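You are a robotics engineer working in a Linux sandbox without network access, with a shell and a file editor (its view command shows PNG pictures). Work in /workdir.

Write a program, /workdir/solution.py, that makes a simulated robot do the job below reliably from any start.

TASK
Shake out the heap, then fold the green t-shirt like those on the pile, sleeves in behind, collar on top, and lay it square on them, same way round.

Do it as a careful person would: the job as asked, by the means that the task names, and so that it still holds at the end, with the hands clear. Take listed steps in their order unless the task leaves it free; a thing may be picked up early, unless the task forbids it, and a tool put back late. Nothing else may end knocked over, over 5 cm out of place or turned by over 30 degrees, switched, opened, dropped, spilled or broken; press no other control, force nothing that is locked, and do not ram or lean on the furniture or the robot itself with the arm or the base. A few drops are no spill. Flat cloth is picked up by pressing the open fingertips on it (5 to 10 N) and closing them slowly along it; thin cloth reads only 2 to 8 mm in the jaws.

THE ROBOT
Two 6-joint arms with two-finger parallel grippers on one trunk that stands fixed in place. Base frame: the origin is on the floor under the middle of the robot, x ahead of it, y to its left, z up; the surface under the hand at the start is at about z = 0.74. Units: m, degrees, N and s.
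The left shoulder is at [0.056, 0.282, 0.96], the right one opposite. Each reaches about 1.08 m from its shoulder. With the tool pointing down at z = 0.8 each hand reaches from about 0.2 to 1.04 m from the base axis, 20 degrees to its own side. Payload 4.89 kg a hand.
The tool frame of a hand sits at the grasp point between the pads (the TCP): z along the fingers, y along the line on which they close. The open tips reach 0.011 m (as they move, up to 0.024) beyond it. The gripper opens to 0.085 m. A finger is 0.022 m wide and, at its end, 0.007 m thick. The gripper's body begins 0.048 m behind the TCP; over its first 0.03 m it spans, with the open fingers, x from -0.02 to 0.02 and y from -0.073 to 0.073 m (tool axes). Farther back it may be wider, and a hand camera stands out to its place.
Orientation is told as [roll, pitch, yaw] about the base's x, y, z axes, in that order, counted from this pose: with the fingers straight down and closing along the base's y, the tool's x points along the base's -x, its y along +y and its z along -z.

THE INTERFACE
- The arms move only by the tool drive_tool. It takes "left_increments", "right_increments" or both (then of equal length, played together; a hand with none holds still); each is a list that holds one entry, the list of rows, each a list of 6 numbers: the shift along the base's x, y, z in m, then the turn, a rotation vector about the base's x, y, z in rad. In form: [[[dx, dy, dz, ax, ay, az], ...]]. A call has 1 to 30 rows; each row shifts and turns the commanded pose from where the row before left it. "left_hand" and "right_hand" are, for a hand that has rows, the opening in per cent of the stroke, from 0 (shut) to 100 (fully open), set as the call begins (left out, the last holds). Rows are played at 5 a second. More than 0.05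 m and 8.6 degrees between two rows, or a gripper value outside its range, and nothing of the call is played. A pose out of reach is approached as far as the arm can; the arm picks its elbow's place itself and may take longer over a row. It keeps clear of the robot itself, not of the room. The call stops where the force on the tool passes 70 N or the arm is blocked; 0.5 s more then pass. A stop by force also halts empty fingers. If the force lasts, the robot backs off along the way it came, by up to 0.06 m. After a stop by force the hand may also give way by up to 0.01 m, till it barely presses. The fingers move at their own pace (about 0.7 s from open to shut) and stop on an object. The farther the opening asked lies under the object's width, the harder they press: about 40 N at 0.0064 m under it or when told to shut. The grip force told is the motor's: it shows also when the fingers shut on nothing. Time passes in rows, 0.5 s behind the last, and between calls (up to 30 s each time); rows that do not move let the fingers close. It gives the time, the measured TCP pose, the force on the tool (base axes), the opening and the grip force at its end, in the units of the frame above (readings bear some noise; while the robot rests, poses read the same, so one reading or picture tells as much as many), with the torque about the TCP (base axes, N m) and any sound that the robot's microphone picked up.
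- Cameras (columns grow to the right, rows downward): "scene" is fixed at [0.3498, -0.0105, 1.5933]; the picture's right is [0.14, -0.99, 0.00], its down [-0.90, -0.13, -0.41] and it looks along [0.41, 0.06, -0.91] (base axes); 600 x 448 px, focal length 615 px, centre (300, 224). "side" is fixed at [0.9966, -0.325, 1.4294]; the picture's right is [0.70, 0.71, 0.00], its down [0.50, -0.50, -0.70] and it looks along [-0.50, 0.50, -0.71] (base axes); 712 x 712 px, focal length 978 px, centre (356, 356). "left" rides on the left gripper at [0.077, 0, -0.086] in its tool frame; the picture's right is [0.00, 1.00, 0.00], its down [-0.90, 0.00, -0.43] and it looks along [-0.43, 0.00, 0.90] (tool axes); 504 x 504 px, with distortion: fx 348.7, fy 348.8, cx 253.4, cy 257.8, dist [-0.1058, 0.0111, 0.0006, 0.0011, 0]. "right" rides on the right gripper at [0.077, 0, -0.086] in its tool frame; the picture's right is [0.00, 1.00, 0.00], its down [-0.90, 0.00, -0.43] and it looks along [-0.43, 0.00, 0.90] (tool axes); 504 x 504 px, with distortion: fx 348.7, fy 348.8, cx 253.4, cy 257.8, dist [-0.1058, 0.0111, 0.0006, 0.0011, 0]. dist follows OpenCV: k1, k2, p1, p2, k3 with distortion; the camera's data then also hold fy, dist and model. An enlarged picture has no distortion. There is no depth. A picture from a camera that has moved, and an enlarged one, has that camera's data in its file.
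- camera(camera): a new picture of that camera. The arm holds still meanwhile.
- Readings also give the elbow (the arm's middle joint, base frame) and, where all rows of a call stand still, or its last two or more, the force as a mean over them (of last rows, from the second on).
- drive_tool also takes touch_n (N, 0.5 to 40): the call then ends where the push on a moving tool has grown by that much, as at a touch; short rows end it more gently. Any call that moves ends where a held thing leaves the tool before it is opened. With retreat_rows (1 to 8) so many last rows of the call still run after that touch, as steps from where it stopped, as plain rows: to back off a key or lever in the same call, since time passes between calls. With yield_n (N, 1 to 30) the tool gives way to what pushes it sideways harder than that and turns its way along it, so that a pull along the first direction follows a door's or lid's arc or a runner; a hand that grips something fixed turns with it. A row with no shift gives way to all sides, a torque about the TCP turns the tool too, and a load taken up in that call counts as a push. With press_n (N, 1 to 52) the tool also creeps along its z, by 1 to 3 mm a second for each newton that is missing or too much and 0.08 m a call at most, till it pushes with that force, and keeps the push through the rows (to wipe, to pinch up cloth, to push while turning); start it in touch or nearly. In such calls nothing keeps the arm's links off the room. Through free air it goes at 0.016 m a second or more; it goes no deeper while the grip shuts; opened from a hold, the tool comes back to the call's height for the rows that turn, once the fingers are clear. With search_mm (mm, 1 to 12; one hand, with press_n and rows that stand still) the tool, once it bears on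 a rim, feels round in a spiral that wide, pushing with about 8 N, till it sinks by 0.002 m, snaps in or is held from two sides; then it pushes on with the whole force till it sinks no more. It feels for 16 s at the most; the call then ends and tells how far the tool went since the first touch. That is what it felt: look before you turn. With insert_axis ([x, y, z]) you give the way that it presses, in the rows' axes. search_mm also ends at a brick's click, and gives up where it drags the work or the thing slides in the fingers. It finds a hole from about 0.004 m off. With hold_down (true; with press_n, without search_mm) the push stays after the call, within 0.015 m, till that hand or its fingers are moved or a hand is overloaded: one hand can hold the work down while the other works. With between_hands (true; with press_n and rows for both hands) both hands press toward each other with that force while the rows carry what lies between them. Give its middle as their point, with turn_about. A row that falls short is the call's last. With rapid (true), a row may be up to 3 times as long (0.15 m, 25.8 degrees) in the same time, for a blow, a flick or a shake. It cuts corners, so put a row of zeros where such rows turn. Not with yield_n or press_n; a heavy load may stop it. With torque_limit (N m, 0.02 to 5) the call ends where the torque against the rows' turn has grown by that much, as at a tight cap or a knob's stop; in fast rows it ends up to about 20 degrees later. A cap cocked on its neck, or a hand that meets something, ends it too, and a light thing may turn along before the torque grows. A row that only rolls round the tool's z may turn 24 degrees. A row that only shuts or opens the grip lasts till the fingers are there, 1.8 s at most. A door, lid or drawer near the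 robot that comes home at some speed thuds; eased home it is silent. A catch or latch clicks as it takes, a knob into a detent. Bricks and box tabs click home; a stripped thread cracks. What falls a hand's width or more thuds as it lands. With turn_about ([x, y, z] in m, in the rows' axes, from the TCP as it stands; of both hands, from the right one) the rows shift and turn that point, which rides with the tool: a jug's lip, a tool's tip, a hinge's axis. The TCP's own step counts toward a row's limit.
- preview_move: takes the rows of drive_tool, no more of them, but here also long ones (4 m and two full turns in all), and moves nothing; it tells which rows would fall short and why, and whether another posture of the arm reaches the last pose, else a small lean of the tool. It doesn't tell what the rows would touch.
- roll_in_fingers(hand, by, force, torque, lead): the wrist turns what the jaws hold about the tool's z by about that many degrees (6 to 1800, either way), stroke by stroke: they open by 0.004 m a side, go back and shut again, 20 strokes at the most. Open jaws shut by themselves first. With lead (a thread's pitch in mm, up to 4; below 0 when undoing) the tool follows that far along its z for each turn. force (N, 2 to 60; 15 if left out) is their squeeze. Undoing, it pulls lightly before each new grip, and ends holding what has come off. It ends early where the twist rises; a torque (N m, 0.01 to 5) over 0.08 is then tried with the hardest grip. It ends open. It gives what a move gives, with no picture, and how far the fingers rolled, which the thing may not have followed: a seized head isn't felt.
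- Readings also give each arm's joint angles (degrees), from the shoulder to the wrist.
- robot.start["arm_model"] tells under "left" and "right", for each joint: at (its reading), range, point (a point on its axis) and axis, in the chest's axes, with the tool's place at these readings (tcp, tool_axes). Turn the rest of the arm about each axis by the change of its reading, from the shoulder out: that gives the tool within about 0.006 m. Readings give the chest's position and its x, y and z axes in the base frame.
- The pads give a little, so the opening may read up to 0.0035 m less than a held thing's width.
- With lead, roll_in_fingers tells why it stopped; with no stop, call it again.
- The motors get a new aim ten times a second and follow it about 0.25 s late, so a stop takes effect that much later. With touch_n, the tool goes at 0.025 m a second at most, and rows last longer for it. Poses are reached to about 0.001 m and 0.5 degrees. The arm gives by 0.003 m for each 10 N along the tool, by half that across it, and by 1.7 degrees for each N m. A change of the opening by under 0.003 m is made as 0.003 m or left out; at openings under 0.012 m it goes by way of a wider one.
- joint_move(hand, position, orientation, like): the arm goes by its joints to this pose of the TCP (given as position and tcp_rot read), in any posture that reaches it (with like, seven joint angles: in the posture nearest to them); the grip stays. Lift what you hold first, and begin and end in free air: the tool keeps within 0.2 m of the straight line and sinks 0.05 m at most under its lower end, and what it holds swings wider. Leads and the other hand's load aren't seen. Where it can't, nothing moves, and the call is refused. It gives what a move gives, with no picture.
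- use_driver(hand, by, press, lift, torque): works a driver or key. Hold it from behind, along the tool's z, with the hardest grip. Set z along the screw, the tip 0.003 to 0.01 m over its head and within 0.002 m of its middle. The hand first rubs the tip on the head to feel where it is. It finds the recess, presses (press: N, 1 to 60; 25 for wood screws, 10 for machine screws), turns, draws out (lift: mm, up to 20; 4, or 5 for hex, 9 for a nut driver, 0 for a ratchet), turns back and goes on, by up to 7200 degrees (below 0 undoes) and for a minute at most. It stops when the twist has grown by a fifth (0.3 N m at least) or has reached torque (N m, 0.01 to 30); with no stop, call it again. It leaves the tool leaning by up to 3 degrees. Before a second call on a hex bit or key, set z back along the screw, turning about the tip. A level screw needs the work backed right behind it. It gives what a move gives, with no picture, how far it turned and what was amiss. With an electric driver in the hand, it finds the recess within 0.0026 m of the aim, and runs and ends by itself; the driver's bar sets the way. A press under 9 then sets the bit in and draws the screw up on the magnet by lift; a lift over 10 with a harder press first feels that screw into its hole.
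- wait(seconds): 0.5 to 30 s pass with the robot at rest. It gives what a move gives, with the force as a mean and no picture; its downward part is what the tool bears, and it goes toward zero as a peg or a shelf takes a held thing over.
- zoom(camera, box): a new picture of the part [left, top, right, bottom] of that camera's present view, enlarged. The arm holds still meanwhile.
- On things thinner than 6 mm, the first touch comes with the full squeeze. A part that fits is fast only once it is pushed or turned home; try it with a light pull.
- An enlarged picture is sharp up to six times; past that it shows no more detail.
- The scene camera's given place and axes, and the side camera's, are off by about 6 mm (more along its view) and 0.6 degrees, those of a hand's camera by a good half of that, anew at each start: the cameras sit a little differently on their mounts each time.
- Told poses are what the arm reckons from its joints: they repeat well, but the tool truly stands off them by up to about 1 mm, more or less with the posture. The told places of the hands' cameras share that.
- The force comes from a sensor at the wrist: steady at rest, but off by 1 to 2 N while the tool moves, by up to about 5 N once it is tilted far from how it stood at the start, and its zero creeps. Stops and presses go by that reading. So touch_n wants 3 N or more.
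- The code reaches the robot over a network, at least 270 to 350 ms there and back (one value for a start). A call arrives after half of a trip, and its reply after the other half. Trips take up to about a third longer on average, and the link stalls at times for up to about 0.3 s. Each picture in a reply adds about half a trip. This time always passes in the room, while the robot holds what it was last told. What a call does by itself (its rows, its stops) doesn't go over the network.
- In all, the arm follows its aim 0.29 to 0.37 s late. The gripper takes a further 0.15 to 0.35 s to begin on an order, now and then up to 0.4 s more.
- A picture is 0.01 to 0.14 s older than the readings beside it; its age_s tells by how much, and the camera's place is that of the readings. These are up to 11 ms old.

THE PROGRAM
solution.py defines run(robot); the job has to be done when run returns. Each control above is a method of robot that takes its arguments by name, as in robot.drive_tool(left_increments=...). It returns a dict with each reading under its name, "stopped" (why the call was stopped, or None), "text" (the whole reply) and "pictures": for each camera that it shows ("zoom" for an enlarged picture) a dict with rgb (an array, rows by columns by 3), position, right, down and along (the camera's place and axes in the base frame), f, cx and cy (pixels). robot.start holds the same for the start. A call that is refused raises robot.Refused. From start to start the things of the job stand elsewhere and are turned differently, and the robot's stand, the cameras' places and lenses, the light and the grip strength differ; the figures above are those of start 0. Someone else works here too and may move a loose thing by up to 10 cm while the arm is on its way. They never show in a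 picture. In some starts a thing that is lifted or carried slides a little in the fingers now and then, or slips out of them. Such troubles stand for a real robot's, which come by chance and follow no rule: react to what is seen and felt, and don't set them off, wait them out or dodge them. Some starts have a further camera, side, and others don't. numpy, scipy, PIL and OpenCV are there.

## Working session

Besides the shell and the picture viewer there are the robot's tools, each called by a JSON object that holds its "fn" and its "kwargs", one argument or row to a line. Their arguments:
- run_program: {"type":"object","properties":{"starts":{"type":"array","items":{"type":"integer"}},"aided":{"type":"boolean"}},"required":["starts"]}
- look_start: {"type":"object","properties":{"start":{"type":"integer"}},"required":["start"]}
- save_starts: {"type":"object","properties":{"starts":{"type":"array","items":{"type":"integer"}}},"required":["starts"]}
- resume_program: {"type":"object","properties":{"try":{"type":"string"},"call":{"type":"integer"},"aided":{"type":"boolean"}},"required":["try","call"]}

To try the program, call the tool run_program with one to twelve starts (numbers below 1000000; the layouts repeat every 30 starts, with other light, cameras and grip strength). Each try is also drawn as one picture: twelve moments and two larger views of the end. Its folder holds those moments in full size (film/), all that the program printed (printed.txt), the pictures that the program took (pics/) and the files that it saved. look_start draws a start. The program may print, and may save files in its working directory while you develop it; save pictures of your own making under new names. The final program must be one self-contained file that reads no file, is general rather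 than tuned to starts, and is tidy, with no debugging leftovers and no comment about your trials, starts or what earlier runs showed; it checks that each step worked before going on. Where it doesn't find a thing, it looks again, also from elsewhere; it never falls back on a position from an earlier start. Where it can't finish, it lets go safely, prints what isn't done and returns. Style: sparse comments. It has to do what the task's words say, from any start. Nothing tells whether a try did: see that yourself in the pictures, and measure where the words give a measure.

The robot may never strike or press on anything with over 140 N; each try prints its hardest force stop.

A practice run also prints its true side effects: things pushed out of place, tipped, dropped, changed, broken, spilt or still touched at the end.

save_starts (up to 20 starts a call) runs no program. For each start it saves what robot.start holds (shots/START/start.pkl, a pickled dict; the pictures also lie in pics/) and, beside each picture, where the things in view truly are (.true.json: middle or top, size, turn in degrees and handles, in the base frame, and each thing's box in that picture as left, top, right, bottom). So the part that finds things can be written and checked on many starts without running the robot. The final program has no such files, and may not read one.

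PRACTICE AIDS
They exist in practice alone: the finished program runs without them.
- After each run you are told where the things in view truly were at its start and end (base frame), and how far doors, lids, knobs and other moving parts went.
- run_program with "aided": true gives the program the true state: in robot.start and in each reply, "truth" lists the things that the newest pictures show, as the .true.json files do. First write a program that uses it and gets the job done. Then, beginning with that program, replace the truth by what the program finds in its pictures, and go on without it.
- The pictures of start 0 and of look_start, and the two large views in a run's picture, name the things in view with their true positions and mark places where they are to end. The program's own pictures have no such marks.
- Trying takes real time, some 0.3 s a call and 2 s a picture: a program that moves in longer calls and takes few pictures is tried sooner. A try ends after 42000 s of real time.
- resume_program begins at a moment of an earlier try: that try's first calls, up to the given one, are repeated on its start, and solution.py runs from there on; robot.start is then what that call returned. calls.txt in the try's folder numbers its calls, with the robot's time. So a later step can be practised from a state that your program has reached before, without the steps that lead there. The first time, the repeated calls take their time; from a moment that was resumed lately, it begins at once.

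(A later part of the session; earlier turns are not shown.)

```bash
cd /workdir; cat src/b_exp.py; cat src/z_dev.py; cat tv.py sheet.py lay.py dry3.py
```

```text
# ---- Seeing ----

CELL = 0.002
GRID = np.stack(np.meshgrid(np.arange(0.1, 1.3, CELL), np.arange(-0.7, 0.8, CELL), indexing="ij"), -1)


def project(camera, points):
    d = points - np.asarray(camera["position"])
    depth = d @ np.asarray(camera["along"])
    depth = np.where(depth > 1e-3, depth, np.nan)
    x, y = d @ np.asarray(camera["right"]) / depth, d @ np.asarray(camera["down"]) / depth
    if "dist" in camera:
        k1, k2, p1, p2, k3 = camera["dist"]
        r2 = x * x + y * y
        gain = np.where(r2 < 1.6, 1 + r2 * (k1 + r2 * (k2 + r2 * k3)), np.nan)
        x, y = x * gain + 2 * p1 * x * y + p2 * (r2 + 2 * x * x), y * gain + p1 * (r2 + 2 * y * y) + 2 * p2 * x * y
    return np.stack([camera["cx"] + camera["f"] * x, camera["cy"] + camera.get("fy", camera["f"]) * y], -1)


def top_view(camera, z):
    points = np.concatenate([GRID, np.full(GRID.shape[:2] + (1,), z)], -1)
    pixels = np.nan_to_num(project(camera, points), nan=-10).astype(np.float32)
    smooth = cv2.GaussianBlur(np.ascontiguousarray(camera["rgb"]), (0, 0), 0.7)
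    return cv2.remap(smooth, pixels[..., 0], pixels[..., 1], cv2.INTER_LINEAR).astype(np.float32)


def green_points(camera, z, near):
    r, g, b = np.moveaxis(top_view(camera, z), -1, 0)
    mask = ndi.binary_opening(((g - r) / (g + r + 8) > 0.16) & (g > 1.03 * b) & (g > 25))
    labels, n = ndi.label(mask)
    weight = np.exp(-((GRID - near) ** 2).sum(-1) / 0.08)
    best = 1 + np.argmax(ndi.sum(weight, labels, np.arange(1, n + 1)))
    return GRID[ndi.binary_fill_holes(labels == best)]


def edges(pts, origin, u, ls):
    l, v = (pts - origin) @ u, (pts - origin) @ left_of(u)
    out = []
    for a in ls:
        k = abs(l - a) < 0.004
        if k.sum() > 5:
            out.append((a, v[k].max(), v[k].min()))
    return np.array(out)


def body_frame(pts, u, what):
    """origin on the hem, direction to the collar and length; what: 0 for the middle line, 1 left edge, -1 right edge"""
    origin = pts.mean(0)
    for _ in range(3):
        l, v = (pts - origin) @ u, (pts - origin) @ left_of(u)
        l0, l1 = np.percentile(l[abs(v) < 0.07], 0.5), np.percentile(l, 99.9)
        if what == 0:
            e = edges(pts, origin, u, np.r_[l0 + np.arange(0.05, 0.21, 0.02), [l1 - 0.02] * 3])
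            k, c = np.polyfit(e[:, 0], e[:, 1:].mean(1), 1)
        elif what == 2:
            e = edges(pts, origin, u, np.arange(l0 + 0.05, l1 - 0.05, 0.02))
            k, c = np.polyfit(e[:, 0], e[:, 1:].mean(1), 1)
        else:
            e = edges(pts, origin, u, np.arange(l0 + 0.04, l1 - 0.04, 0.02))
            k, c = np.polyfit(e[:, 0], e[:, 1 if what > 0 else 2], 1)
            c -= what * 0.0945
        mid = (l0 + l1) / 2
        origin = origin + mid * u + (c + k * mid) * left_of(u)
        u = unit(u + k * left_of(u))
    return origin - (l1 - l0) / 2 * u, u, l1 - l0


# ---- Handling ----

PARK = {"left": pose([0.5, 0.42], 1.05), "right": pose([0.5, -0.33], 1.05)}


def closing_yaw(closing, near):
    return near + wrap(heading(closing) - 90 - near, 180)


def pair(mid, z, width, turn, yaws, lean=(0, 0), **timing):
    return {h: (pose(np.asarray(mid) + SIDE[h] * width / 2 * direction(90 + turn), z, yaws[h] + turn, lean), HELD)
            for h in HANDS} | timing


def pinch(arms, wishes, width, inward=None, high=0.1, force=7):
    hover = {h: (raised(q, high), FREE * [8, 8, 8, 1, 1, 1, 1]) for h, q in wishes.items()}
    over = {h: (raised(q, high + 0.04), FREE) for h, q in wishes.items()}
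    solved = dict(zip(HANDS, route(arms.poses, [over, hover, {h: (q, LEVEL) for h, q in wishes.items()}])[-1]))
    final = {}
    for h in wishes:
        q = solved[h].copy()
        tilt = np.hypot(*q[3:5])
        q[:2] += 0.006 * q[3:5] / max(tilt, 10)
        q[2] += 0.011 * np.sin(np.radians(tilt))
        final[h] = q
    arms.move({h: (raised(q, high), FREE) for h, q in final.items()} | {"pace": FAST},
              {h: (raised(q, 0.03), LEVEL) for h, q in final.items()} | {"pace": 0.06},
              {h: (raised(q, 0.008), LEVEL) for h, q in final.items()} | {"rows": 2}, jaws={h: width for h in wishes})
    for h in wishes:
        SPY.say("   aim", h, final[h].round(3), "off", (arms.at[h] - final[h]).round(4)[:3])
    arms.nudge({h: np.r_[final[h][:2] - arms.at[h][:2], -0.004] for h in wishes}, 2, 1, press_n=force)
    shut = {h: 0 for h in wishes}
    if inward is None:
        arms.nudge({}, 1, jaws=shut, press_n=force)
    else:
        arms.nudge({h: np.r_[inward[h], 0] for h in wishes}, 4, 1, jaws=shut, press_n=force)
    if max(arms.opening(h) for h in wishes) > 0.015:
        arms.nudge({}, 1, jaws=shut, press_n=force)


def look_pose(hand, centre, z=1.22):
    return pose([min(centre[0] - 0.05, 0.8), centre[1]], z, 0, (-10 + max(0, centre[0] - 0.76) * 110, 0))


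def let_go(arms, width, centre, label, back=0.0, hand="left"):
    out = {h: (raised(arms.at[h], 0.02 if back else 0.07) - np.r_[back * tool_axes(arms.at[h])[:, 2], 0, 0, 0], HELD) for h in HANDS}
    up = {h: (raised(out[h][0], 0.1), FREE * [3, 3, 3, 1, 1, 1, 1]) for h in HANDS}
    other = HANDS[hand == "left"]
    arms.move({"rows": 3}, out | {"pace": 0.05}, up | {"pace": FAST}, jaws={h: width for h in HANDS})
    arms.move({hand: (look_pose(hand, centre), FREE), other: (PARK[other], FREE), "pace": FAST}, jaws={hand: 0.085})
    SPY.label = label
    picture = arms.picture(hand)
    if "side" in arms.robot.start["pictures"]:
        arms.picture("side")
    return picture


def snap(arms, label):
    SPY.label = label
    arms.picture("side" if "side" in arms.robot.start["pictures"] else "scene")


# hem width, lay, tuck width, tuck height, tuck tilt, last width, last inset, last tilt
VAR = {11: (.028, .085, .030, .17, 35, .030, .018, 50), 16: (.038, .06, .040, .17, 0, .040, .026, 30),
       1: (.038, .085, .040, .17, 35, .040, .018, 50), 3: (.028, .06, .030, .13, 35, .040, .018, 30),
       23: (.028, .06, .040, .17, 35, .030, .026, 50), 8: (.038, .085, .030, .17, 0, .040, .018, 50),
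       2: (.038, 0, .030, .17, 35, .050, .018, 0), 0: (.028, 0, .040, .13, 35, .030, .018, 30),
       12: (.038, 0, .030, .20, 35, .040, .018, 50), 5: (.028, 0, .024, .17, 20, .040, .012, 50),
       21: (.038, .06, .030, .17, 20, .040, .026, 0), 9: (.028, .04, .040, .20, 20, .050, .018, 30)}


def run(robot):
    arms = Arms(robot)
    hemw, swing, tuckw, tuckh, tuckt, lastw, inset, lastt = VAR.get(SPY.no, VAR[12])
    SPY.say(SPY.no, VAR.get(SPY.no))
    T = {x["name"]: x for x in robot.start["truth"]}
    t = SPY.shirt(); c = np.array(t["centre"][:2]); sg = 1 if t["neck"][0] > c[0] else -1
    edge = round((c[0] - 0.25) / 0.05) * 0.05
    arms.move({"left": (pose([0.6, 0.16], 1.27, 0, (-12, 0)), FREE), "right": (pose([0.56, -0.28], 1.27, 0, (-12, 0)), FREE), "pace": FAST})
    SPY.label = "survey"
    for h in HANDS:
        arms.picture(h); T.update({x["name"]: x for x in SPY.truth or []})
    bl, bd = T["folded blue t-shirt"], T["linen board"]
    pc = (np.array(bl["centre"][:2]) * 2 + np.array(T["folded yellow t-shirt"]["centre"][:2])) / 3; pu = direction(bl["yaw"] + 89); PZ = 0.79
    bu = direction(bd["yaw"] + 90); ymax = bd["centre"][1] + 0.125 * abs(bu[1]) + 0.11 * abs(bu[0]); xmax = bd["centre"][0] + 0.135
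    arms.move({"left": (pose(c + [-0.02, 0.02], 1.12, 0, (-14, 0)), FREE), "right": (pose(pc + [-0.02, 0], 1.1, 0, (-14, 0)), FREE), "pace": FAST})
    SPY.label = "close"
    for h in HANDS:
        arms.picture(h)
    t = SPY.shirt(); c = np.array(t["centre"][:2]) if t else c

    # cuffs
    W = lambda x, y: c + sg * (np.array([x, y]) - [0.703, 0.079])
    ga = (W(0.749, -0.028), (0.0, 1)); gb = (W(0.640, 0.173), (-1, 1))
    G = {"right": ga, "left": gb} if sg > 0 else {"right": gb, "left": ga}
    pinch(arms, {h: pose(G[h][0], TABLE + 0.003, closing_yaw(G[h][1], 10)) for h in HANDS}, 0.042, high=0.16)
    a0 = heading(G["left"][0] - G["right"][0]) - 90; yaws = {h: arms.at[h][5] - a0 for h in HANDS}
    xm = max(edge + 0.18, 0.68); ym = max(ymax + 0.05, 0.0); mid = np.array([min(xm, 0.7), ym + 0.05])
    arms.move({h: (raised(arms.at[h], 0.1), HELD) for h in HANDS}, pair((c + mid) / 2, 1.0, 0.32, a0 / 2, yaws, pace=0.07), pair(mid, 1.12, 0.42, -10, yaws, pace=0.07))
    arms.nudge({h: SIDE[h] * 0.05 * np.r_[direction(80), 0] for h in HANDS}, 5, touch_n=3.5)
    w = np.linalg.norm(arms.at["left"][:3] - arms.at["right"][:3]) - 0.012; SPY.say("width", w)
    A = -90 - (10 if edge > 0.52 else 0); d = direction(A + 180); start = np.array([xm, ym + (0.03 if A < -90 else 0)])
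    shake = [pair(mid, 1.19, w, -10, yaws, rows=1), {"rows": 1}, pair(mid, 1.09, w - 0.05, -10, yaws, rows=1), {"rows": 1}] * 2
    arms.move(*shake, *[pair(mid + (start - mid) * k / 5, 1.09, w - 0.008 * k, -10 + (A + 10) * k / 5, yaws, rows=1.6) for k in range(1, 6)])
    arms.move(*[pair(start + s * d, z, w - 0.04, A, yaws) for s, z in ((0.01, 1.04), (0.11, 0.94), (0.22, 0.84), (0.31, 0.765))])
    let_go(arms, 0.045, start + 0.17 * d, "lay1")

    # hem
    t = SPY.shirt(); H = np.array(t["own_corners"])[:2, :2]; M = H.mean(0); u = unit(np.array(t["neck"][:2]) - M)
    e = unit(H[0] - H[1]); u = left_of(e) * np.sign(left_of(e) @ u)
    C = {"left": H[0], "right": H[1]}; a0 = wrap(heading(e) - 90); SPY.say("a0", a0)
    gather = hemw / 2 - 0.003
    pinch(arms, {h: pose(C[h] - SIDE[h] * (hemw / 2 - 0.002) * e + 0.006 * u, TABLE + 0.003, a0) for h in HANDS}, hemw,
          inward={h: -SIDE[h] * e * gather for h in HANDS})
    w = np.linalg.norm(arms.at["left"][:3] - arms.at["right"][:3]); SPY.say("width", w)
    yaws = {h: arms.at[h][5] - a0 for h in HANDS}; m0 = (arms.at["left"][:2] + arms.at["right"][:2]) / 2
    xh = max(edge + 0.02, 0.48); yc = max(ymax + (0.2 if xmax < xh + 0.28 else 0.24), 0.0)
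    xfar = min(0.06 + np.sqrt(1.01 ** 2 - (yc - w / 2 + 0.42) ** 2), xh + (0.36 if swing else 0.45)); SPY.say("xh yc xfar", xh, yc, xfar)
    lean = (35, 0); m1 = m0 + 0.08 * u; m2 = np.array([xfar - 3 * swing, yc])
    legs = [pair(m0 + 0.02 * u, 0.84, w, a0, yaws), pair(m1, 1.0, w, a0 * 0.85, yaws, pace=0.07)]
    legs += [pair(m1 + (m2 - m1) * k / 4, min(1.19, 1.05 + 0.08 * k), w, a0 * 0.85 * (1 - k / 4), yaws, np.array(lean) * k / 4, pace=0.07) for k in range(1, 5)]
    arms.move(*legs, {"rows": 3})
    snap(arms, "hang2")
    at = lambda x, z, **k: pair([x, yc], z, w, 0, yaws, (min(35, 25 + 60 * (z - 0.76)), 0), **k)
    if swing:
        arms.move(at(xfar, 1.19, rows=3), at(xfar, 1.165, rows=1), at(xfar - 0.03, 1.08, rows=1), at(xfar - 0.1, 0.99, rows=1),
                  at(xh + 0.12, 0.86, pace=0.07), at(xh + 0.03, 0.775, pace=0.045), at(xh, 0.757, pace=0.03))
    else:
        arms.move(at(xfar - 0.005, 1.14), at(xfar - 0.06, 1.11), at(xh + 0.25, 0.99), at(xh + 0.03, 0.775), at(xh, 0.757, pace=0.03))
    centre = np.array([xh + 0.21, yc])
    pic = let_go(arms, 0.04, centre, "lay2", back=0.03)

    # sides
    u = np.array([1.0, 0])
    for s in (1, -1):
        pts = green_points(pic, 0.746, centre)
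        O, u, L = body_frame(pts, u, 0 if s > 0 else 1); v = left_of(u) * s
        l, vv = (pts - O) @ u, (pts - O) @ v; k = abs(vv - 0.097) < 0.012
        la, lb = np.percentile(l[k], [0.3, 99.7]); SPY.say("side", s, O.round(3), heading(u), L, la, lb)
        la = max(la + 0.008, (edge + 0.012 - (O + 0.097 * v)[0]) / u[0])
        pinch(arms, {"left": pose(O + (lb - 0.014) * u + 0.097 * v, TABLE + 0.003, heading(u)),
                     "right": pose(O + la * u + 0.097 * v, TABLE + 0.003, heading(u))}, tuckw)
        Q = {h: arms.at[h].copy() for h in HANDS}
        def tuck(inward, z, tilt, **k):
            return {h: (np.r_[Q[h][:2] - inward * v, TABLE + z, Q[h][3:5] - tilt * v, Q[h][5]], HELD) for h in HANDS} | k
        top = tuckh
        arms.move(tuck(0.02, 0.05, 0), tuck(top * 0.75, top, 0), {"rows": 1})
        snap(arms, "up%d" % s)
        arms.move(tuck(top * 0.75 - 0.03, top - 0.02, tuckt * 0.3, pace=0.035), tuck(0.04, 0.055, tuckt * 0.85, pace=0.035), tuck(-0.003, 0.012 + tuckt * 0.0002, tuckt, pace=0.02))
        snap(arms, "dn%d" % s)
        centre = O + L / 2 * u
        pic = let_go(arms, 0.028, centre, "fold%d" % s, back=0.035)

    # onto the pile
    pts = green_points(pic, 0.752, centre)
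    O, u, L = body_frame(pts, u, 2); v = left_of(u); F = O + (L - 0.229 - 0.002) * u
    _, vl, vr = edges(pts, F, u, [0.0])[0]; SPY.say("strip", O.round(3), heading(u), L, vl, vr)
    spot = {"left": F + (vl - inset) * v, "right": F + (vr + inset) * v}
    pinch(arms, {h: pose(spot[h], TABLE + 0.007, heading(u) - 90 * SIDE[h], -SIDE[h] * 8 * v) for h in HANDS}, lastw, force=8)
    a0 = heading(u); a1 = heading(pu)
    m0 = (arms.at["left"][:2] + arms.at["right"][:2]) / 2; w = np.linalg.norm(arms.at["left"][:3] - arms.at["right"][:3])
    yaws = {h: arms.at[h][5] - a0 for h in HANDS}
    near = pc - 0.1145 * pu; end = 0.016
    reach = max(s for s in np.arange(0.1, 0.262, 0.005) if np.linalg.norm(near + s * pu + w / 2 * left_of(pu) - BASES[0, :2]) < 1.04); SPY.say("reach", reach)
    def carry(m, z, a, tilt, **k):
        leg = pair(m, z, w, a, yaws, tilt * direction(a), **k)
        for h in HANDS:
            leg[h][0][3:5] -= SIDE[h] * 8 * direction(a + 90)
        return leg
    S = near + reach * pu; lastt = min(lastt, max(0, (np.linalg.norm(near - BASES[1, :2]) - 0.27) * 300)); t0 = min(25, lastt + 10)
    arms.move(carry(m0 + 0.01 * u, 0.80, a0, 0), carry(m0 + 0.05 * u, 0.95, a0, 0), carry(m0 + 0.04 * u, 1.04, a0, 10), carry(S, PZ + 0.245, a1, t0), {"rows": 2})
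    snap(arms, "hang")
    arms.move(carry(S - 0.005 * pu, PZ + 0.205, a1, t0, pace=0.03), carry(near + min(reach - 0.04, 0.20) * pu, PZ + 0.18, a1, t0, pace=0.03),
              carry(near + 0.05 * pu, PZ + 0.05, a1, lastt * 0.9, pace=0.035), carry(near + end * pu, PZ + 0.024, a1, lastt, pace=0.02))
    snap(arms, "place")
    let_go(arms, 0.03 if lastt > 20 else 0.055, pc + [0.03, 0], "end", back=0.04, hand="right")
    arms.move({"right": (pose(pc + [-0.02, 0], 1.05, 0, (-14, 0)), FREE), "pace": FAST})
    SPY.label = "top"; arms.picture("right")
    arms.move({"right": (pose(pc + [-0.2, 0], 0.93, 0, (25, 0)) if edge > 0.3 else pose(pc + [0.27, 0], 0.93, -160, (-25, 0)), FREE), "pace": FAST})
    SPY.label = "low"; arms.picture("right")
import inspect, pickle, time
exec(KEYS_SRC)
class Spy:
    def __init__(s,r): s.r=r; s.start=r.start; s.Refused=r.Refused; s.f=open('log.txt','w'); s.n=0; s.pn=0; s.t0=time.time(); s.truth=r.start.get('truth')
    def say(s,*a): print(*a,file=s.f,flush=True)
    def tag(s):
        f=inspect.currentframe().f_back.f_back; out=[]
        while f and f.f_code.co_name not in ('run','main_run'):
            if f.f_code.co_name not in ('play','move','nudge','picture','<listcomp>','<dictcomp>'): out.append(f.f_code.co_name)
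            f=f.f_back
        return '.'.join(out[::-1])
    def shirt(s):
        for x in s.truth or []:
            if 'green' in x['name']: return x
    def ts(s):
        x=s.shirt()
        return '' if x is None else '\n      own %s neck %s open %s top %s'%(x.get('own_corners'),x.get('neck'),x.get('lies_open'),x.get('top_z'))
    def drive_tool(s,**k):
        L=s.r.drive_tool(**k); s.n+=1; s.truth=L.get('truth'); extra=[l for l in L['text'].split('\n') if not l.startswith(('t:','left_','right_','chest','truth')) and not (L['stopped'] and L['stopped'][:30] in l)][:3]; extra=[x[:400] for x in extra]
        n=len((k.get('left_increments') or k.get('right_increments'))[0])
        s.say('%d %s n=%d t=%.1f r=%.0f'%(s.n,s.tag(),n,L['t'],time.time()-s.t0),*['| %s F%s op%.1f'%(measured_pose(L,h).round(3)[:3].tolist()+measured_pose(L,h)[3:].round().astype(int).tolist(),L[h+'_ft_force'],1000*L[h+'_opening']) for h in HANDS],('STOP '+L['stopped'][:110]) if L['stopped'] else '',*extra,s.ts())
        return L
    def camera(s,camera):
        r=s.r.camera(camera=camera); s.n+=1; s.pn+=1; s.truth=r.get('truth'); p=r['pictures'][camera]; t=getattr(s,'label',None) or s.tag().split('.')[0]
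        name='c%02d_%s_%s'%(s.pn,t,camera); d={k:v for k,v in p.items() if k!='rgb'}; d['truth']=s.truth
        pickle.dump(d,open(name+'.pkl','wb')); cv2.imwrite(name+'.png',p['rgb'][:,:,::-1])
        s.say('%d cam'%s.n,name,s.ts()); return r
main_run=run
def run(robot):
    global SPY
    SPY=Spy(robot); SPY.no=start_no(robot)
    try: main_run(SPY)
    except Exception:
        import traceback; SPY.say(traceback.format_exc())
        if getattr(robot,'fake',False): raise
"""tv.py RUN TAG [cols] : rectified top views centred on the green cloth"""
import sys,glob,cv2,numpy as np
from vis import *
from sheet import sheet
def view(f,z=0.746,half=0.31,res=0.0016):
    c=loadc(f); t=top(c,z,0.1,1.4,-0.8,0.9,0.004).astype(float)
    m=((t[...,1]-t[...,0])/(t[...,1]+t[...,0]+8)>0.16)&(t[...,1]>1.03*t[...,2])
    n,lab,st,cen=cv2.connectedComponentsWithStats(m.astype(np.uint8))
    if n<2: x,y=0.7,0.2
    else:
        k=1+np.argmax(st[1:,4]); x=1.4-(st[k,1]+st[k,3]/2)*0.004; y=0.9-(st[k,0]+st[k,2]/2)*0.004
    return grid(top(c,z,x-half,x+half,y-half,y+half,res),x+half,y+half,res,0.1)
if __name__=='__main__':
    fs=[]
    for tag in sys.argv[2].split(','): fs+=glob.glob(f'runs/{sys.argv[1]}/c*_{tag}.png')
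    fs.sort(key=lambda f:(int(f.split('_start')[1].split('/')[0]),f))
    half=float(sys.argv[4]) if len(sys.argv)>4 else 0.31; z=float(sys.argv[5]) if len(sys.argv)>5 else 0.746
    px=int(sys.argv[6]) if len(sys.argv)>6 else 380
    sheet([view(f,z,half,2*half/px) for f in fs],int(sys.argv[3]),px,labels=[f.split('_start')[1][:-4] for f in fs])
import sys,glob,cv2,numpy as np
def sheet(files,cols,h=400,out='pics/v.png',labels=None):
    ims=[]
    for i,f in enumerate(files):
        im=cv2.imread(f) if isinstance(f,str) else f
        if im is None: im=np.zeros((h,h,3),np.uint8)
        im=cv2.resize(im,(int(im.shape[1]*h/im.shape[0]),h),interpolation=cv2.INTER_AREA)
        lab=labels[i] if labels else (f.split('_start')[-1].replace('.png','') if isinstance(f,str) else '')
        cv2.putText(im,lab,(5,20),0,0.55,(0,0,255),2); ims.append(im)
    w=max(i.shape[1] for i in ims); ims=[np.pad(i,((0,0),(0,w-i.shape[1]),(0,0))) for i in ims]
    while len(ims)%cols: ims.append(ims[0]*0)
    cv2.imwrite(out,np.vstack([np.hstack(ims[i:i+cols]) for i in range(0,len(ims),cols)]))
if __name__=='__main__':
    fs=[]
    for a in sys.argv[3:]: fs+=sorted(glob.glob(a))
    sheet(fs,int(sys.argv[1]),int(sys.argv[2]))
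import pickle,json,glob,numpy as np
def truth(s):
    T={}
    for f in glob.glob(f'shots/{s}/pics/*.true.json'):
        j=json.load(open(f)); j=j if isinstance(j,list) else j.get('things',j)
        for x in j: T[x['name']]=x
    return T
def dirv(a): return np.array([np.cos(np.radians(a)),np.sin(np.radians(a))])
def layout(s):
    T=truth(s); bl=T['folded blue t-shirt']; g=[v for k,v in T.items() if 'green' in k][0]
    c=np.array(g['centre'][:2])
    return dict(heap=c,edge=round((c[0]-0.25)/0.05)*0.05,pc=np.array(bl['centre'][:2]),yaw=bl['yaw']+90,type=1 if g['neck'][0]>c[0] else 2,T=T)
if __name__=='__main__':
    L=[]
    for s in range(30):
        l=layout(s); u=dirv(l['yaw']); v=np.array([-u[1],u[0]]); B=np.array([0.06,0.42])
        d=lambda a,b:np.linalg.norm(l['pc']+a*u+b*v-B)
        L.append((d(-0.105,0.08),s,l['type'],l['edge'],l['heap'][1],l['pc'].round(3),(l['yaw']+180)%360-180,d(0,0.08),d(0.105,0.08)))
    for x in sorted(L,key=lambda x:x[0]): print('near %.3f start %2d type %d edge %.2f heapy %.2f pile %s yaw %5.1f mid %.3f far %.3f'%x)
"""kinematic dry run with a scripted cloth"""
import sys,pickle,os,numpy as np,cv2,time
from scipy.spatial.transform import Rotation as Rot
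import lay
NS={}; exec(open('/workdir/solution.py').read(),NS)
HANDS=NS['HANDS']; R0=NS['TOOL_DOWN']; dirv=lay.dirv
class Fake:
    fake=True
    class Refused(Exception): pass
    def __init__(s,no):
        s.start=pickle.load(open(f'/workdir/shots/{no}/start.pkl','rb')); s.T=s.L['T'] if hasattr(s,'L') else None
    def setup(s,no,L):
        s.L=L; s.start['truth']=[dict(x) for x in L['T'].values()]
        s.st={h:[np.array(s.start[h+'_position']),Rot.from_euler('xyz',s.start[h+'_tcp_rot'],degrees=True).as_matrix()@R0] for h in HANDS}; s.op={h:0.085 for h in HANDS}; s.t=0; s.n=0; s.warn=[]; s.rel=[]; s.pts=None
    def reply(s,stopped=None):
        r={'t':s.t,'stopped':stopped,'text':'','pictures':{},'truth':s.start['truth']}
        for h,(p,R) in s.st.items():
            r[h+'_position']=p.tolist(); r[h+'_tcp_rot']=Rot.from_matrix(R@R0.T).as_euler('xyz',degrees=True).tolist(); r[h+'_ft_force']=[0,0,0]; r[h+'_opening']=s.op[h]
        return r
    def q(s): r=s.reply(); return np.stack([NS['measured_pose'](r,h) for h in HANDS])
    def drive_tool(s,**k):
        s.n+=1; hs=[h for h in HANDS if h+'_increments' in k]; n=len(k[hs[0]+'_increments'][0]); assert 1<=n<=30
        m=3 if k.get('rapid') else 1; assert not(k.get('rapid') and 'press_n' in k)
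        if k.get('left_hand',0)>0 and s.op['left']<0.005: s.released(s.q())
        for h in hs:
            if h+'_hand' in k: assert 0<=k[h+'_hand']<=100; s.op[h]=max(0.003,k[h+'_hand']*0.00085)
        stop=None; Q=[]
        for i in range(n):
            for h in hs:
                r=np.array(k[h+'_increments'][0][i]); assert np.linalg.norm(r[:3])<=0.05*m and np.degrees(np.linalg.norm(r[3:]))<=8.6*m,(s.n,r)
                s.st[h]=[s.st[h][0]+r[:3],Rot.from_rotvec(r[3:]).as_matrix()@s.st[h][1]]
            Q.append(s.q()); s.t+=0.2
            if 'touch_n' in k and i>=n//2: stop='stopped in row: the force on the tool changed by as much as was asked'; break
        Q=np.array(Q); ax,st,roll,bend,b=NS['arm_shape'](Q); W={}
        g=NS['gaps'](b).min(); low=(b[...,1:,2]-NS['BALLS'][1:]).min()
        if st.max()>0.8: W['ext']=st.max(0).round(3).tolist()
        if abs(roll).max()>165: W['roll']=abs(roll).max(0).round().tolist()
        if bend.min()<0.35: W['bend']=round(bend.min(),2)
        if g<0.04: W['gap']=round(g,3)
        if low<0.745: W['low']=round(low,3)
        if Q[...,2].min()<0.74: W['tip']=round(Q[...,2].min(),3)
        if W: s.warn.append((s.n,W))
        s.t+=1.0
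        return s.reply(stop)
    def released(s,q):
        s.rel.append(q); g=[x for x in s.start['truth'] if 'green' in x['name']][0]; k=len(s.rel)
        m=q[:,:2].mean(0); e=q[0,:2]-q[1,:2]; e/=np.linalg.norm(e); u=np.array([e[1],-e[0]])
        if k==1:
            M=m+0.30*u; sg=1 if s.L['type']==1 else -1
            g['own_corners']=[np.r_[M+sg*0.155*e,0.74].tolist(),np.r_[M-sg*0.155*e,0.74].tolist()]*2; g['neck']=np.r_[m,0.74].tolist()
        if k==2: s.O,s.u=m-0.01*u,u
        if k>=2:
            l,v=[a.ravel() for a in np.meshgrid(np.arange(0,0.41,0.002),np.arange(-0.25,0.25,0.002))]
            ok=((abs(v)<0.152)|((l>0.27)&(abs(v)<0.24)))&(l<0.41-0.35*np.maximum(0,abs(v)-0.055))
            if k>=3: ok&=v<0.0945
            if k>=4: ok&=v>-0.0945
            s.pts=s.O+l[ok,None]*s.u+v[ok,None]*np.array([-s.u[1],s.u[0]])
    def camera(s,camera):
        s.n+=1; s.t+=0.4; r=s.reply(); r['pictures']={camera:dict(s.start['pictures'][camera])}; return r
if __name__=='__main__':
    for no in [int(a) for a in sys.argv[1:]] or range(30):
        os.chdir('/workdir'); f=Fake(no); f.setup(no,lay.layout(no)); os.makedirs(f'/tmp/dry/{no}',exist_ok=True); os.chdir(f'/tmp/dry/{no}')
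        NS['green_points']=lambda *a:f.pts; t=time.process_time()
        try: NS['run'](f); err=''
        except NS['Trouble'] as e: err='TROUBLE %s at %d'%(e,f.n)
        print(no,'t %.0f cpu %.1f'%(f.t,time.process_time()-t),err,f.warn)
```

```bash
cd /workdir; ls runs/007_start2; python3 tv.py '007_*' lay1_left 4 0.36 0.746 420; cp pics/v.png pics/v1.png; python3 tv.py '007_*' top_right 4 0.2 0.80 400; cp pics/v.png pics/v2.png
```

```text
c01_survey_left.pkl
c01_survey_left.png
c02_survey_right.pkl
c02_survey_right.png
c03_close_left.pkl
c03_close_left.png
c04_close_right.pkl
c04_close_right.png
c05_lay1_left.pkl
c05_lay1_left.png
c06_lay1_side.pkl
c06_lay1_side.png
c07_hang2_side.pkl
c07_hang2_side.png
c08_lay2_left.pkl
c08_lay2_left.png
c09_lay2_side.pkl
c09_lay2_side.png
c10_up1_side.pkl
c10_up1_side.png
c11_dn1_side.pkl
c11_dn1_side.png
c12_fold1_left.pkl
c12_fold1_left.png
c13_fold1_side.pkl
c13_fold1_side.png
c14_up-1_side.pkl
c14_up-1_side.png
c15_dn-1_side.pkl
c15_dn-1_side.png
c16_fold-1_left.pkl
c16_fold-1_left.png
c17_fold-1_side.pkl
c17_fold-1_side.png
c18_hang_side.pkl
c18_hang_side.png
c19_place_side.pkl
c19_place_side.png
c20_end_right.pkl
c20_end_right.png
c21_end_side.pkl
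c21_end_side.png
c22_top_right.pkl
c22_top_right.png
c23_low_right.pkl
c23_low_right.png
calls.txt
film
film.png
log.txt
pics
printed.txt
solution.py
```

View /workdir/pics/v1.png

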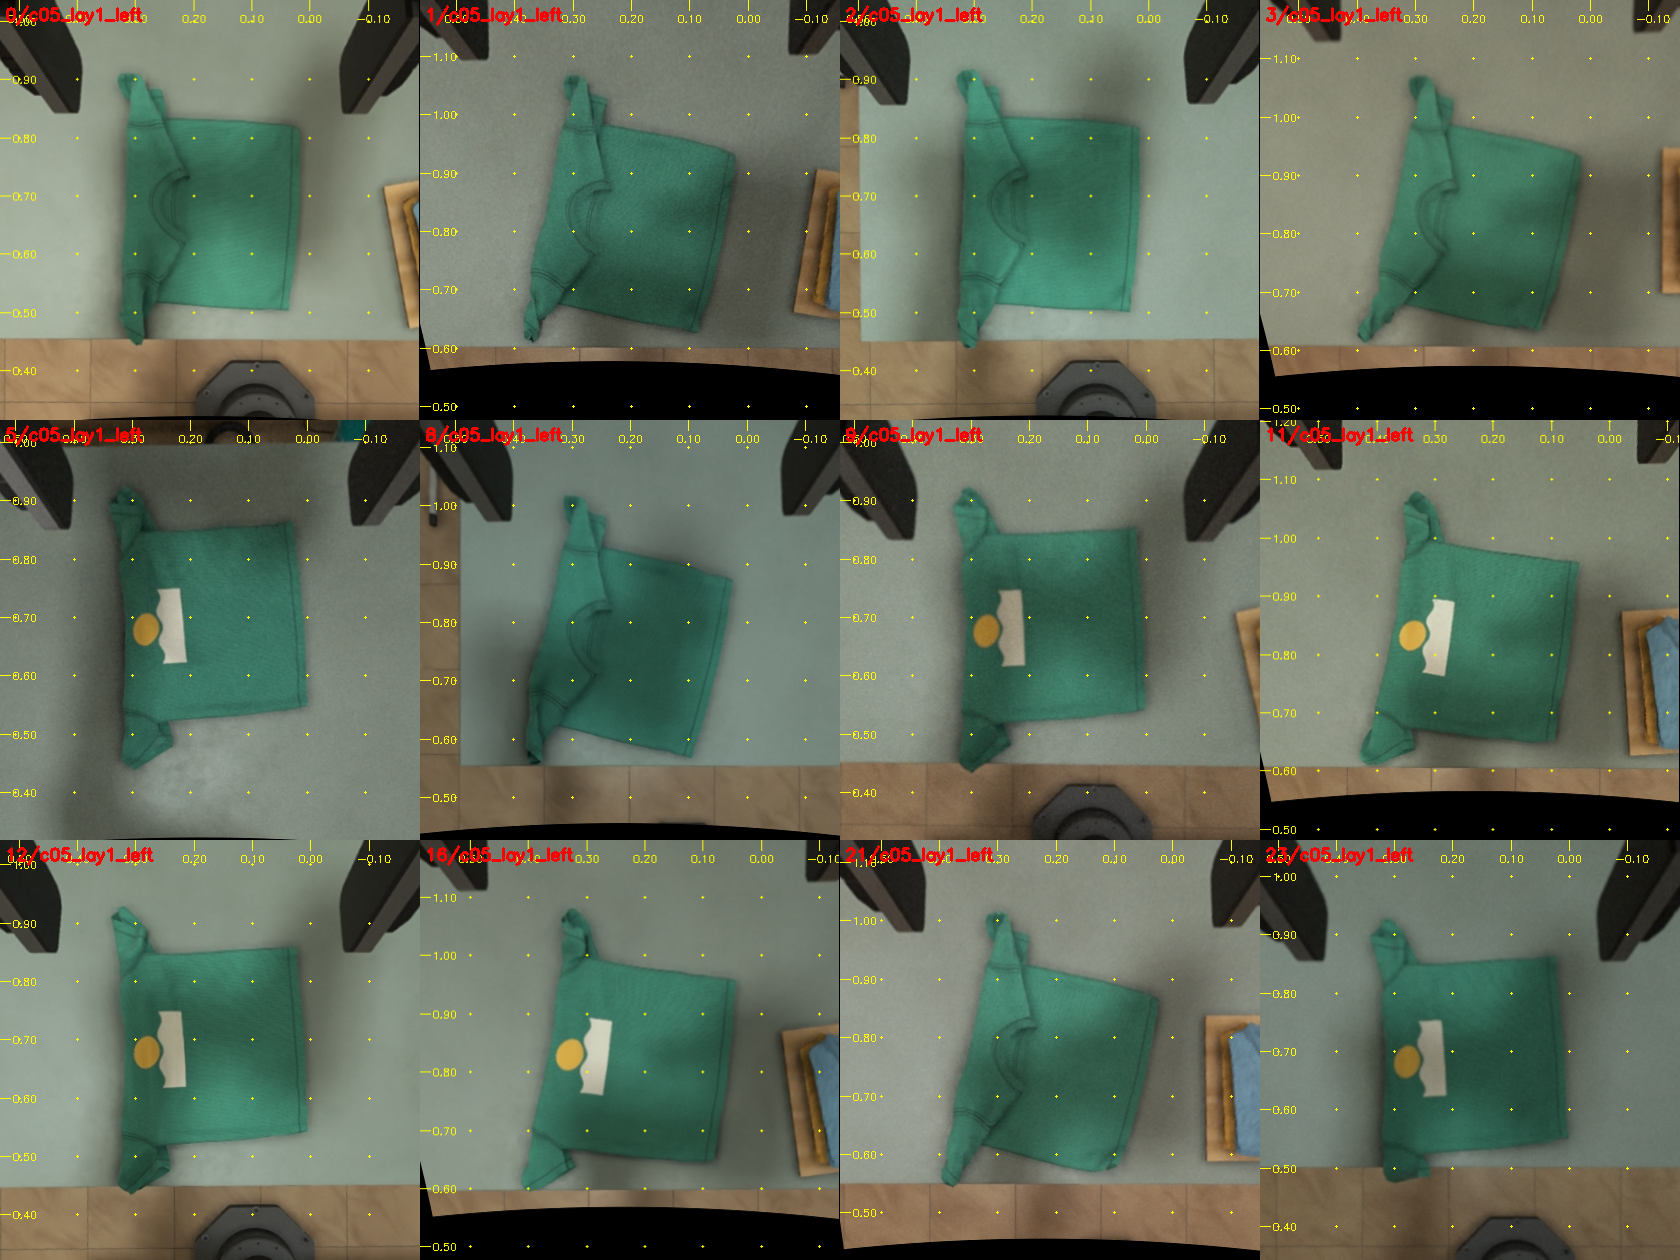

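View /workdir/pics/v2.png

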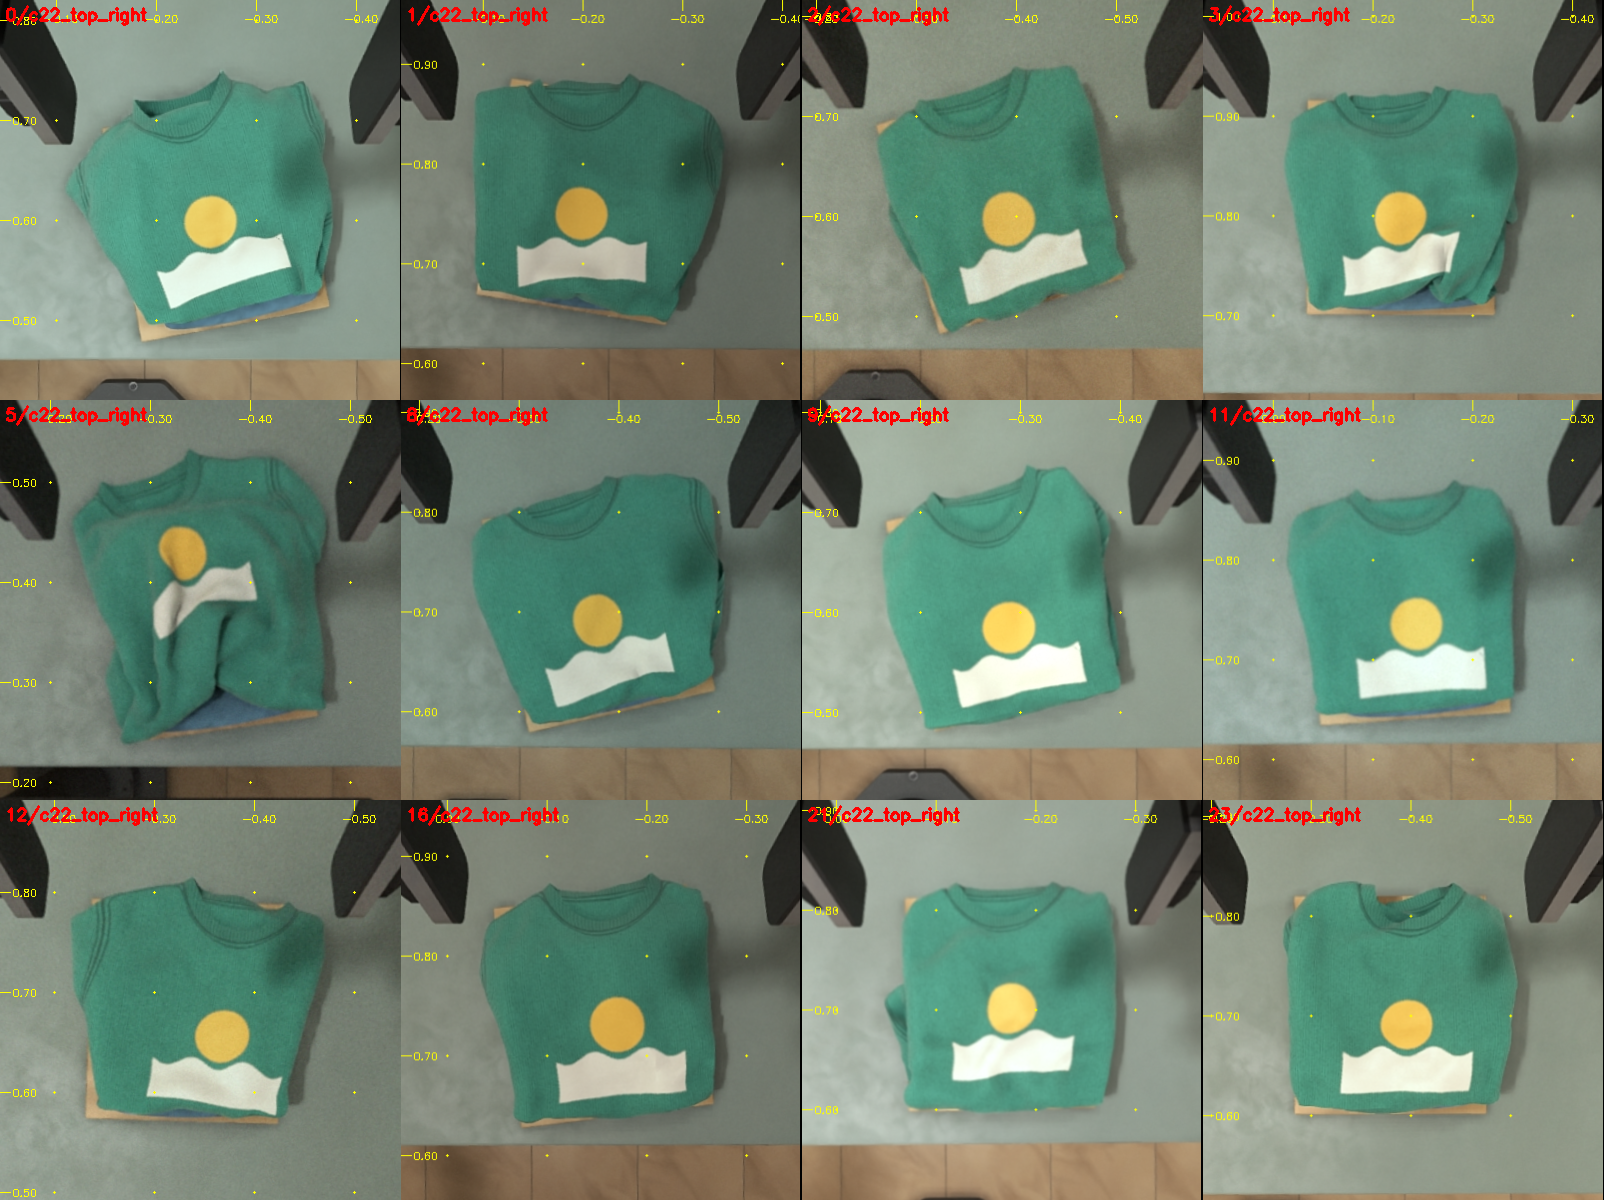

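```bash
cd /workdir; python3 tv.py '007_*' fold-1_left 4 0.27 0.752 400; cp pics/v.png pics/v1.png; python3 sheet.py 4 420 'runs/007_start[0129]/c*_hang_s*.png' 'runs/007_start[0129]/c*_place_s*.png' 'runs/007_start[0129]/c*_low_right.png'; cp pics/v.png pics/v2.png; grep -h "pinch" runs/007_start9/log.txt | cut -c1-220 | tail -4; cat runs/007_start9/printed.txt | head -30
```

```text
41 pinch n=1 t=89.8 r=2331 | [0.87, -0.012, 0.745, 5, 1, 3] F[-0.3, 0.6, 6.8] op3.6 | [0.479, -0.031, 0.745, 0, 0, 3] F[-0.2, 1.2, 6.8] op4.3  left joints allow a turn about the tool's z of: [190.0, -150.0] right joints 
50 pinch n=10 t=104.3 r=2763 | [0.659, 0.139, 0.756, 0, -10, -88] F[0.1, -0.5, 0.8] op50.4 | [0.666, -0.013, 0.757, 0, 10, 92] F[0.1, 0.1, 0.0] op49.9  left joints allow a turn about the tool's z of: [90.0, -250.0] right
51 pinch n=3 t=105.9 r=2829 | [0.66, 0.137, 0.746, 0, -10, -88] F[-0.6, -0.3, 2.0] op50.4 | [0.666, -0.011, 0.745, 0, 10, 92] F[-0.2, -0.4, 4.5] op50.4  left joints allow a turn about the tool's z of: [90.0, -250.0] righ
52 pinch n=1 t=109.0 r=3003 | [0.661, 0.137, 0.747, 1, -10, -88] F[1.0, -0.2, 7.2] op6.0 | [0.666, -0.011, 0.748, 0, 10, 92] F[0.4, -0.7, 8.1] op7.2  left joints allow a turn about the tool's z of: [90.0, -250.0] right j
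```

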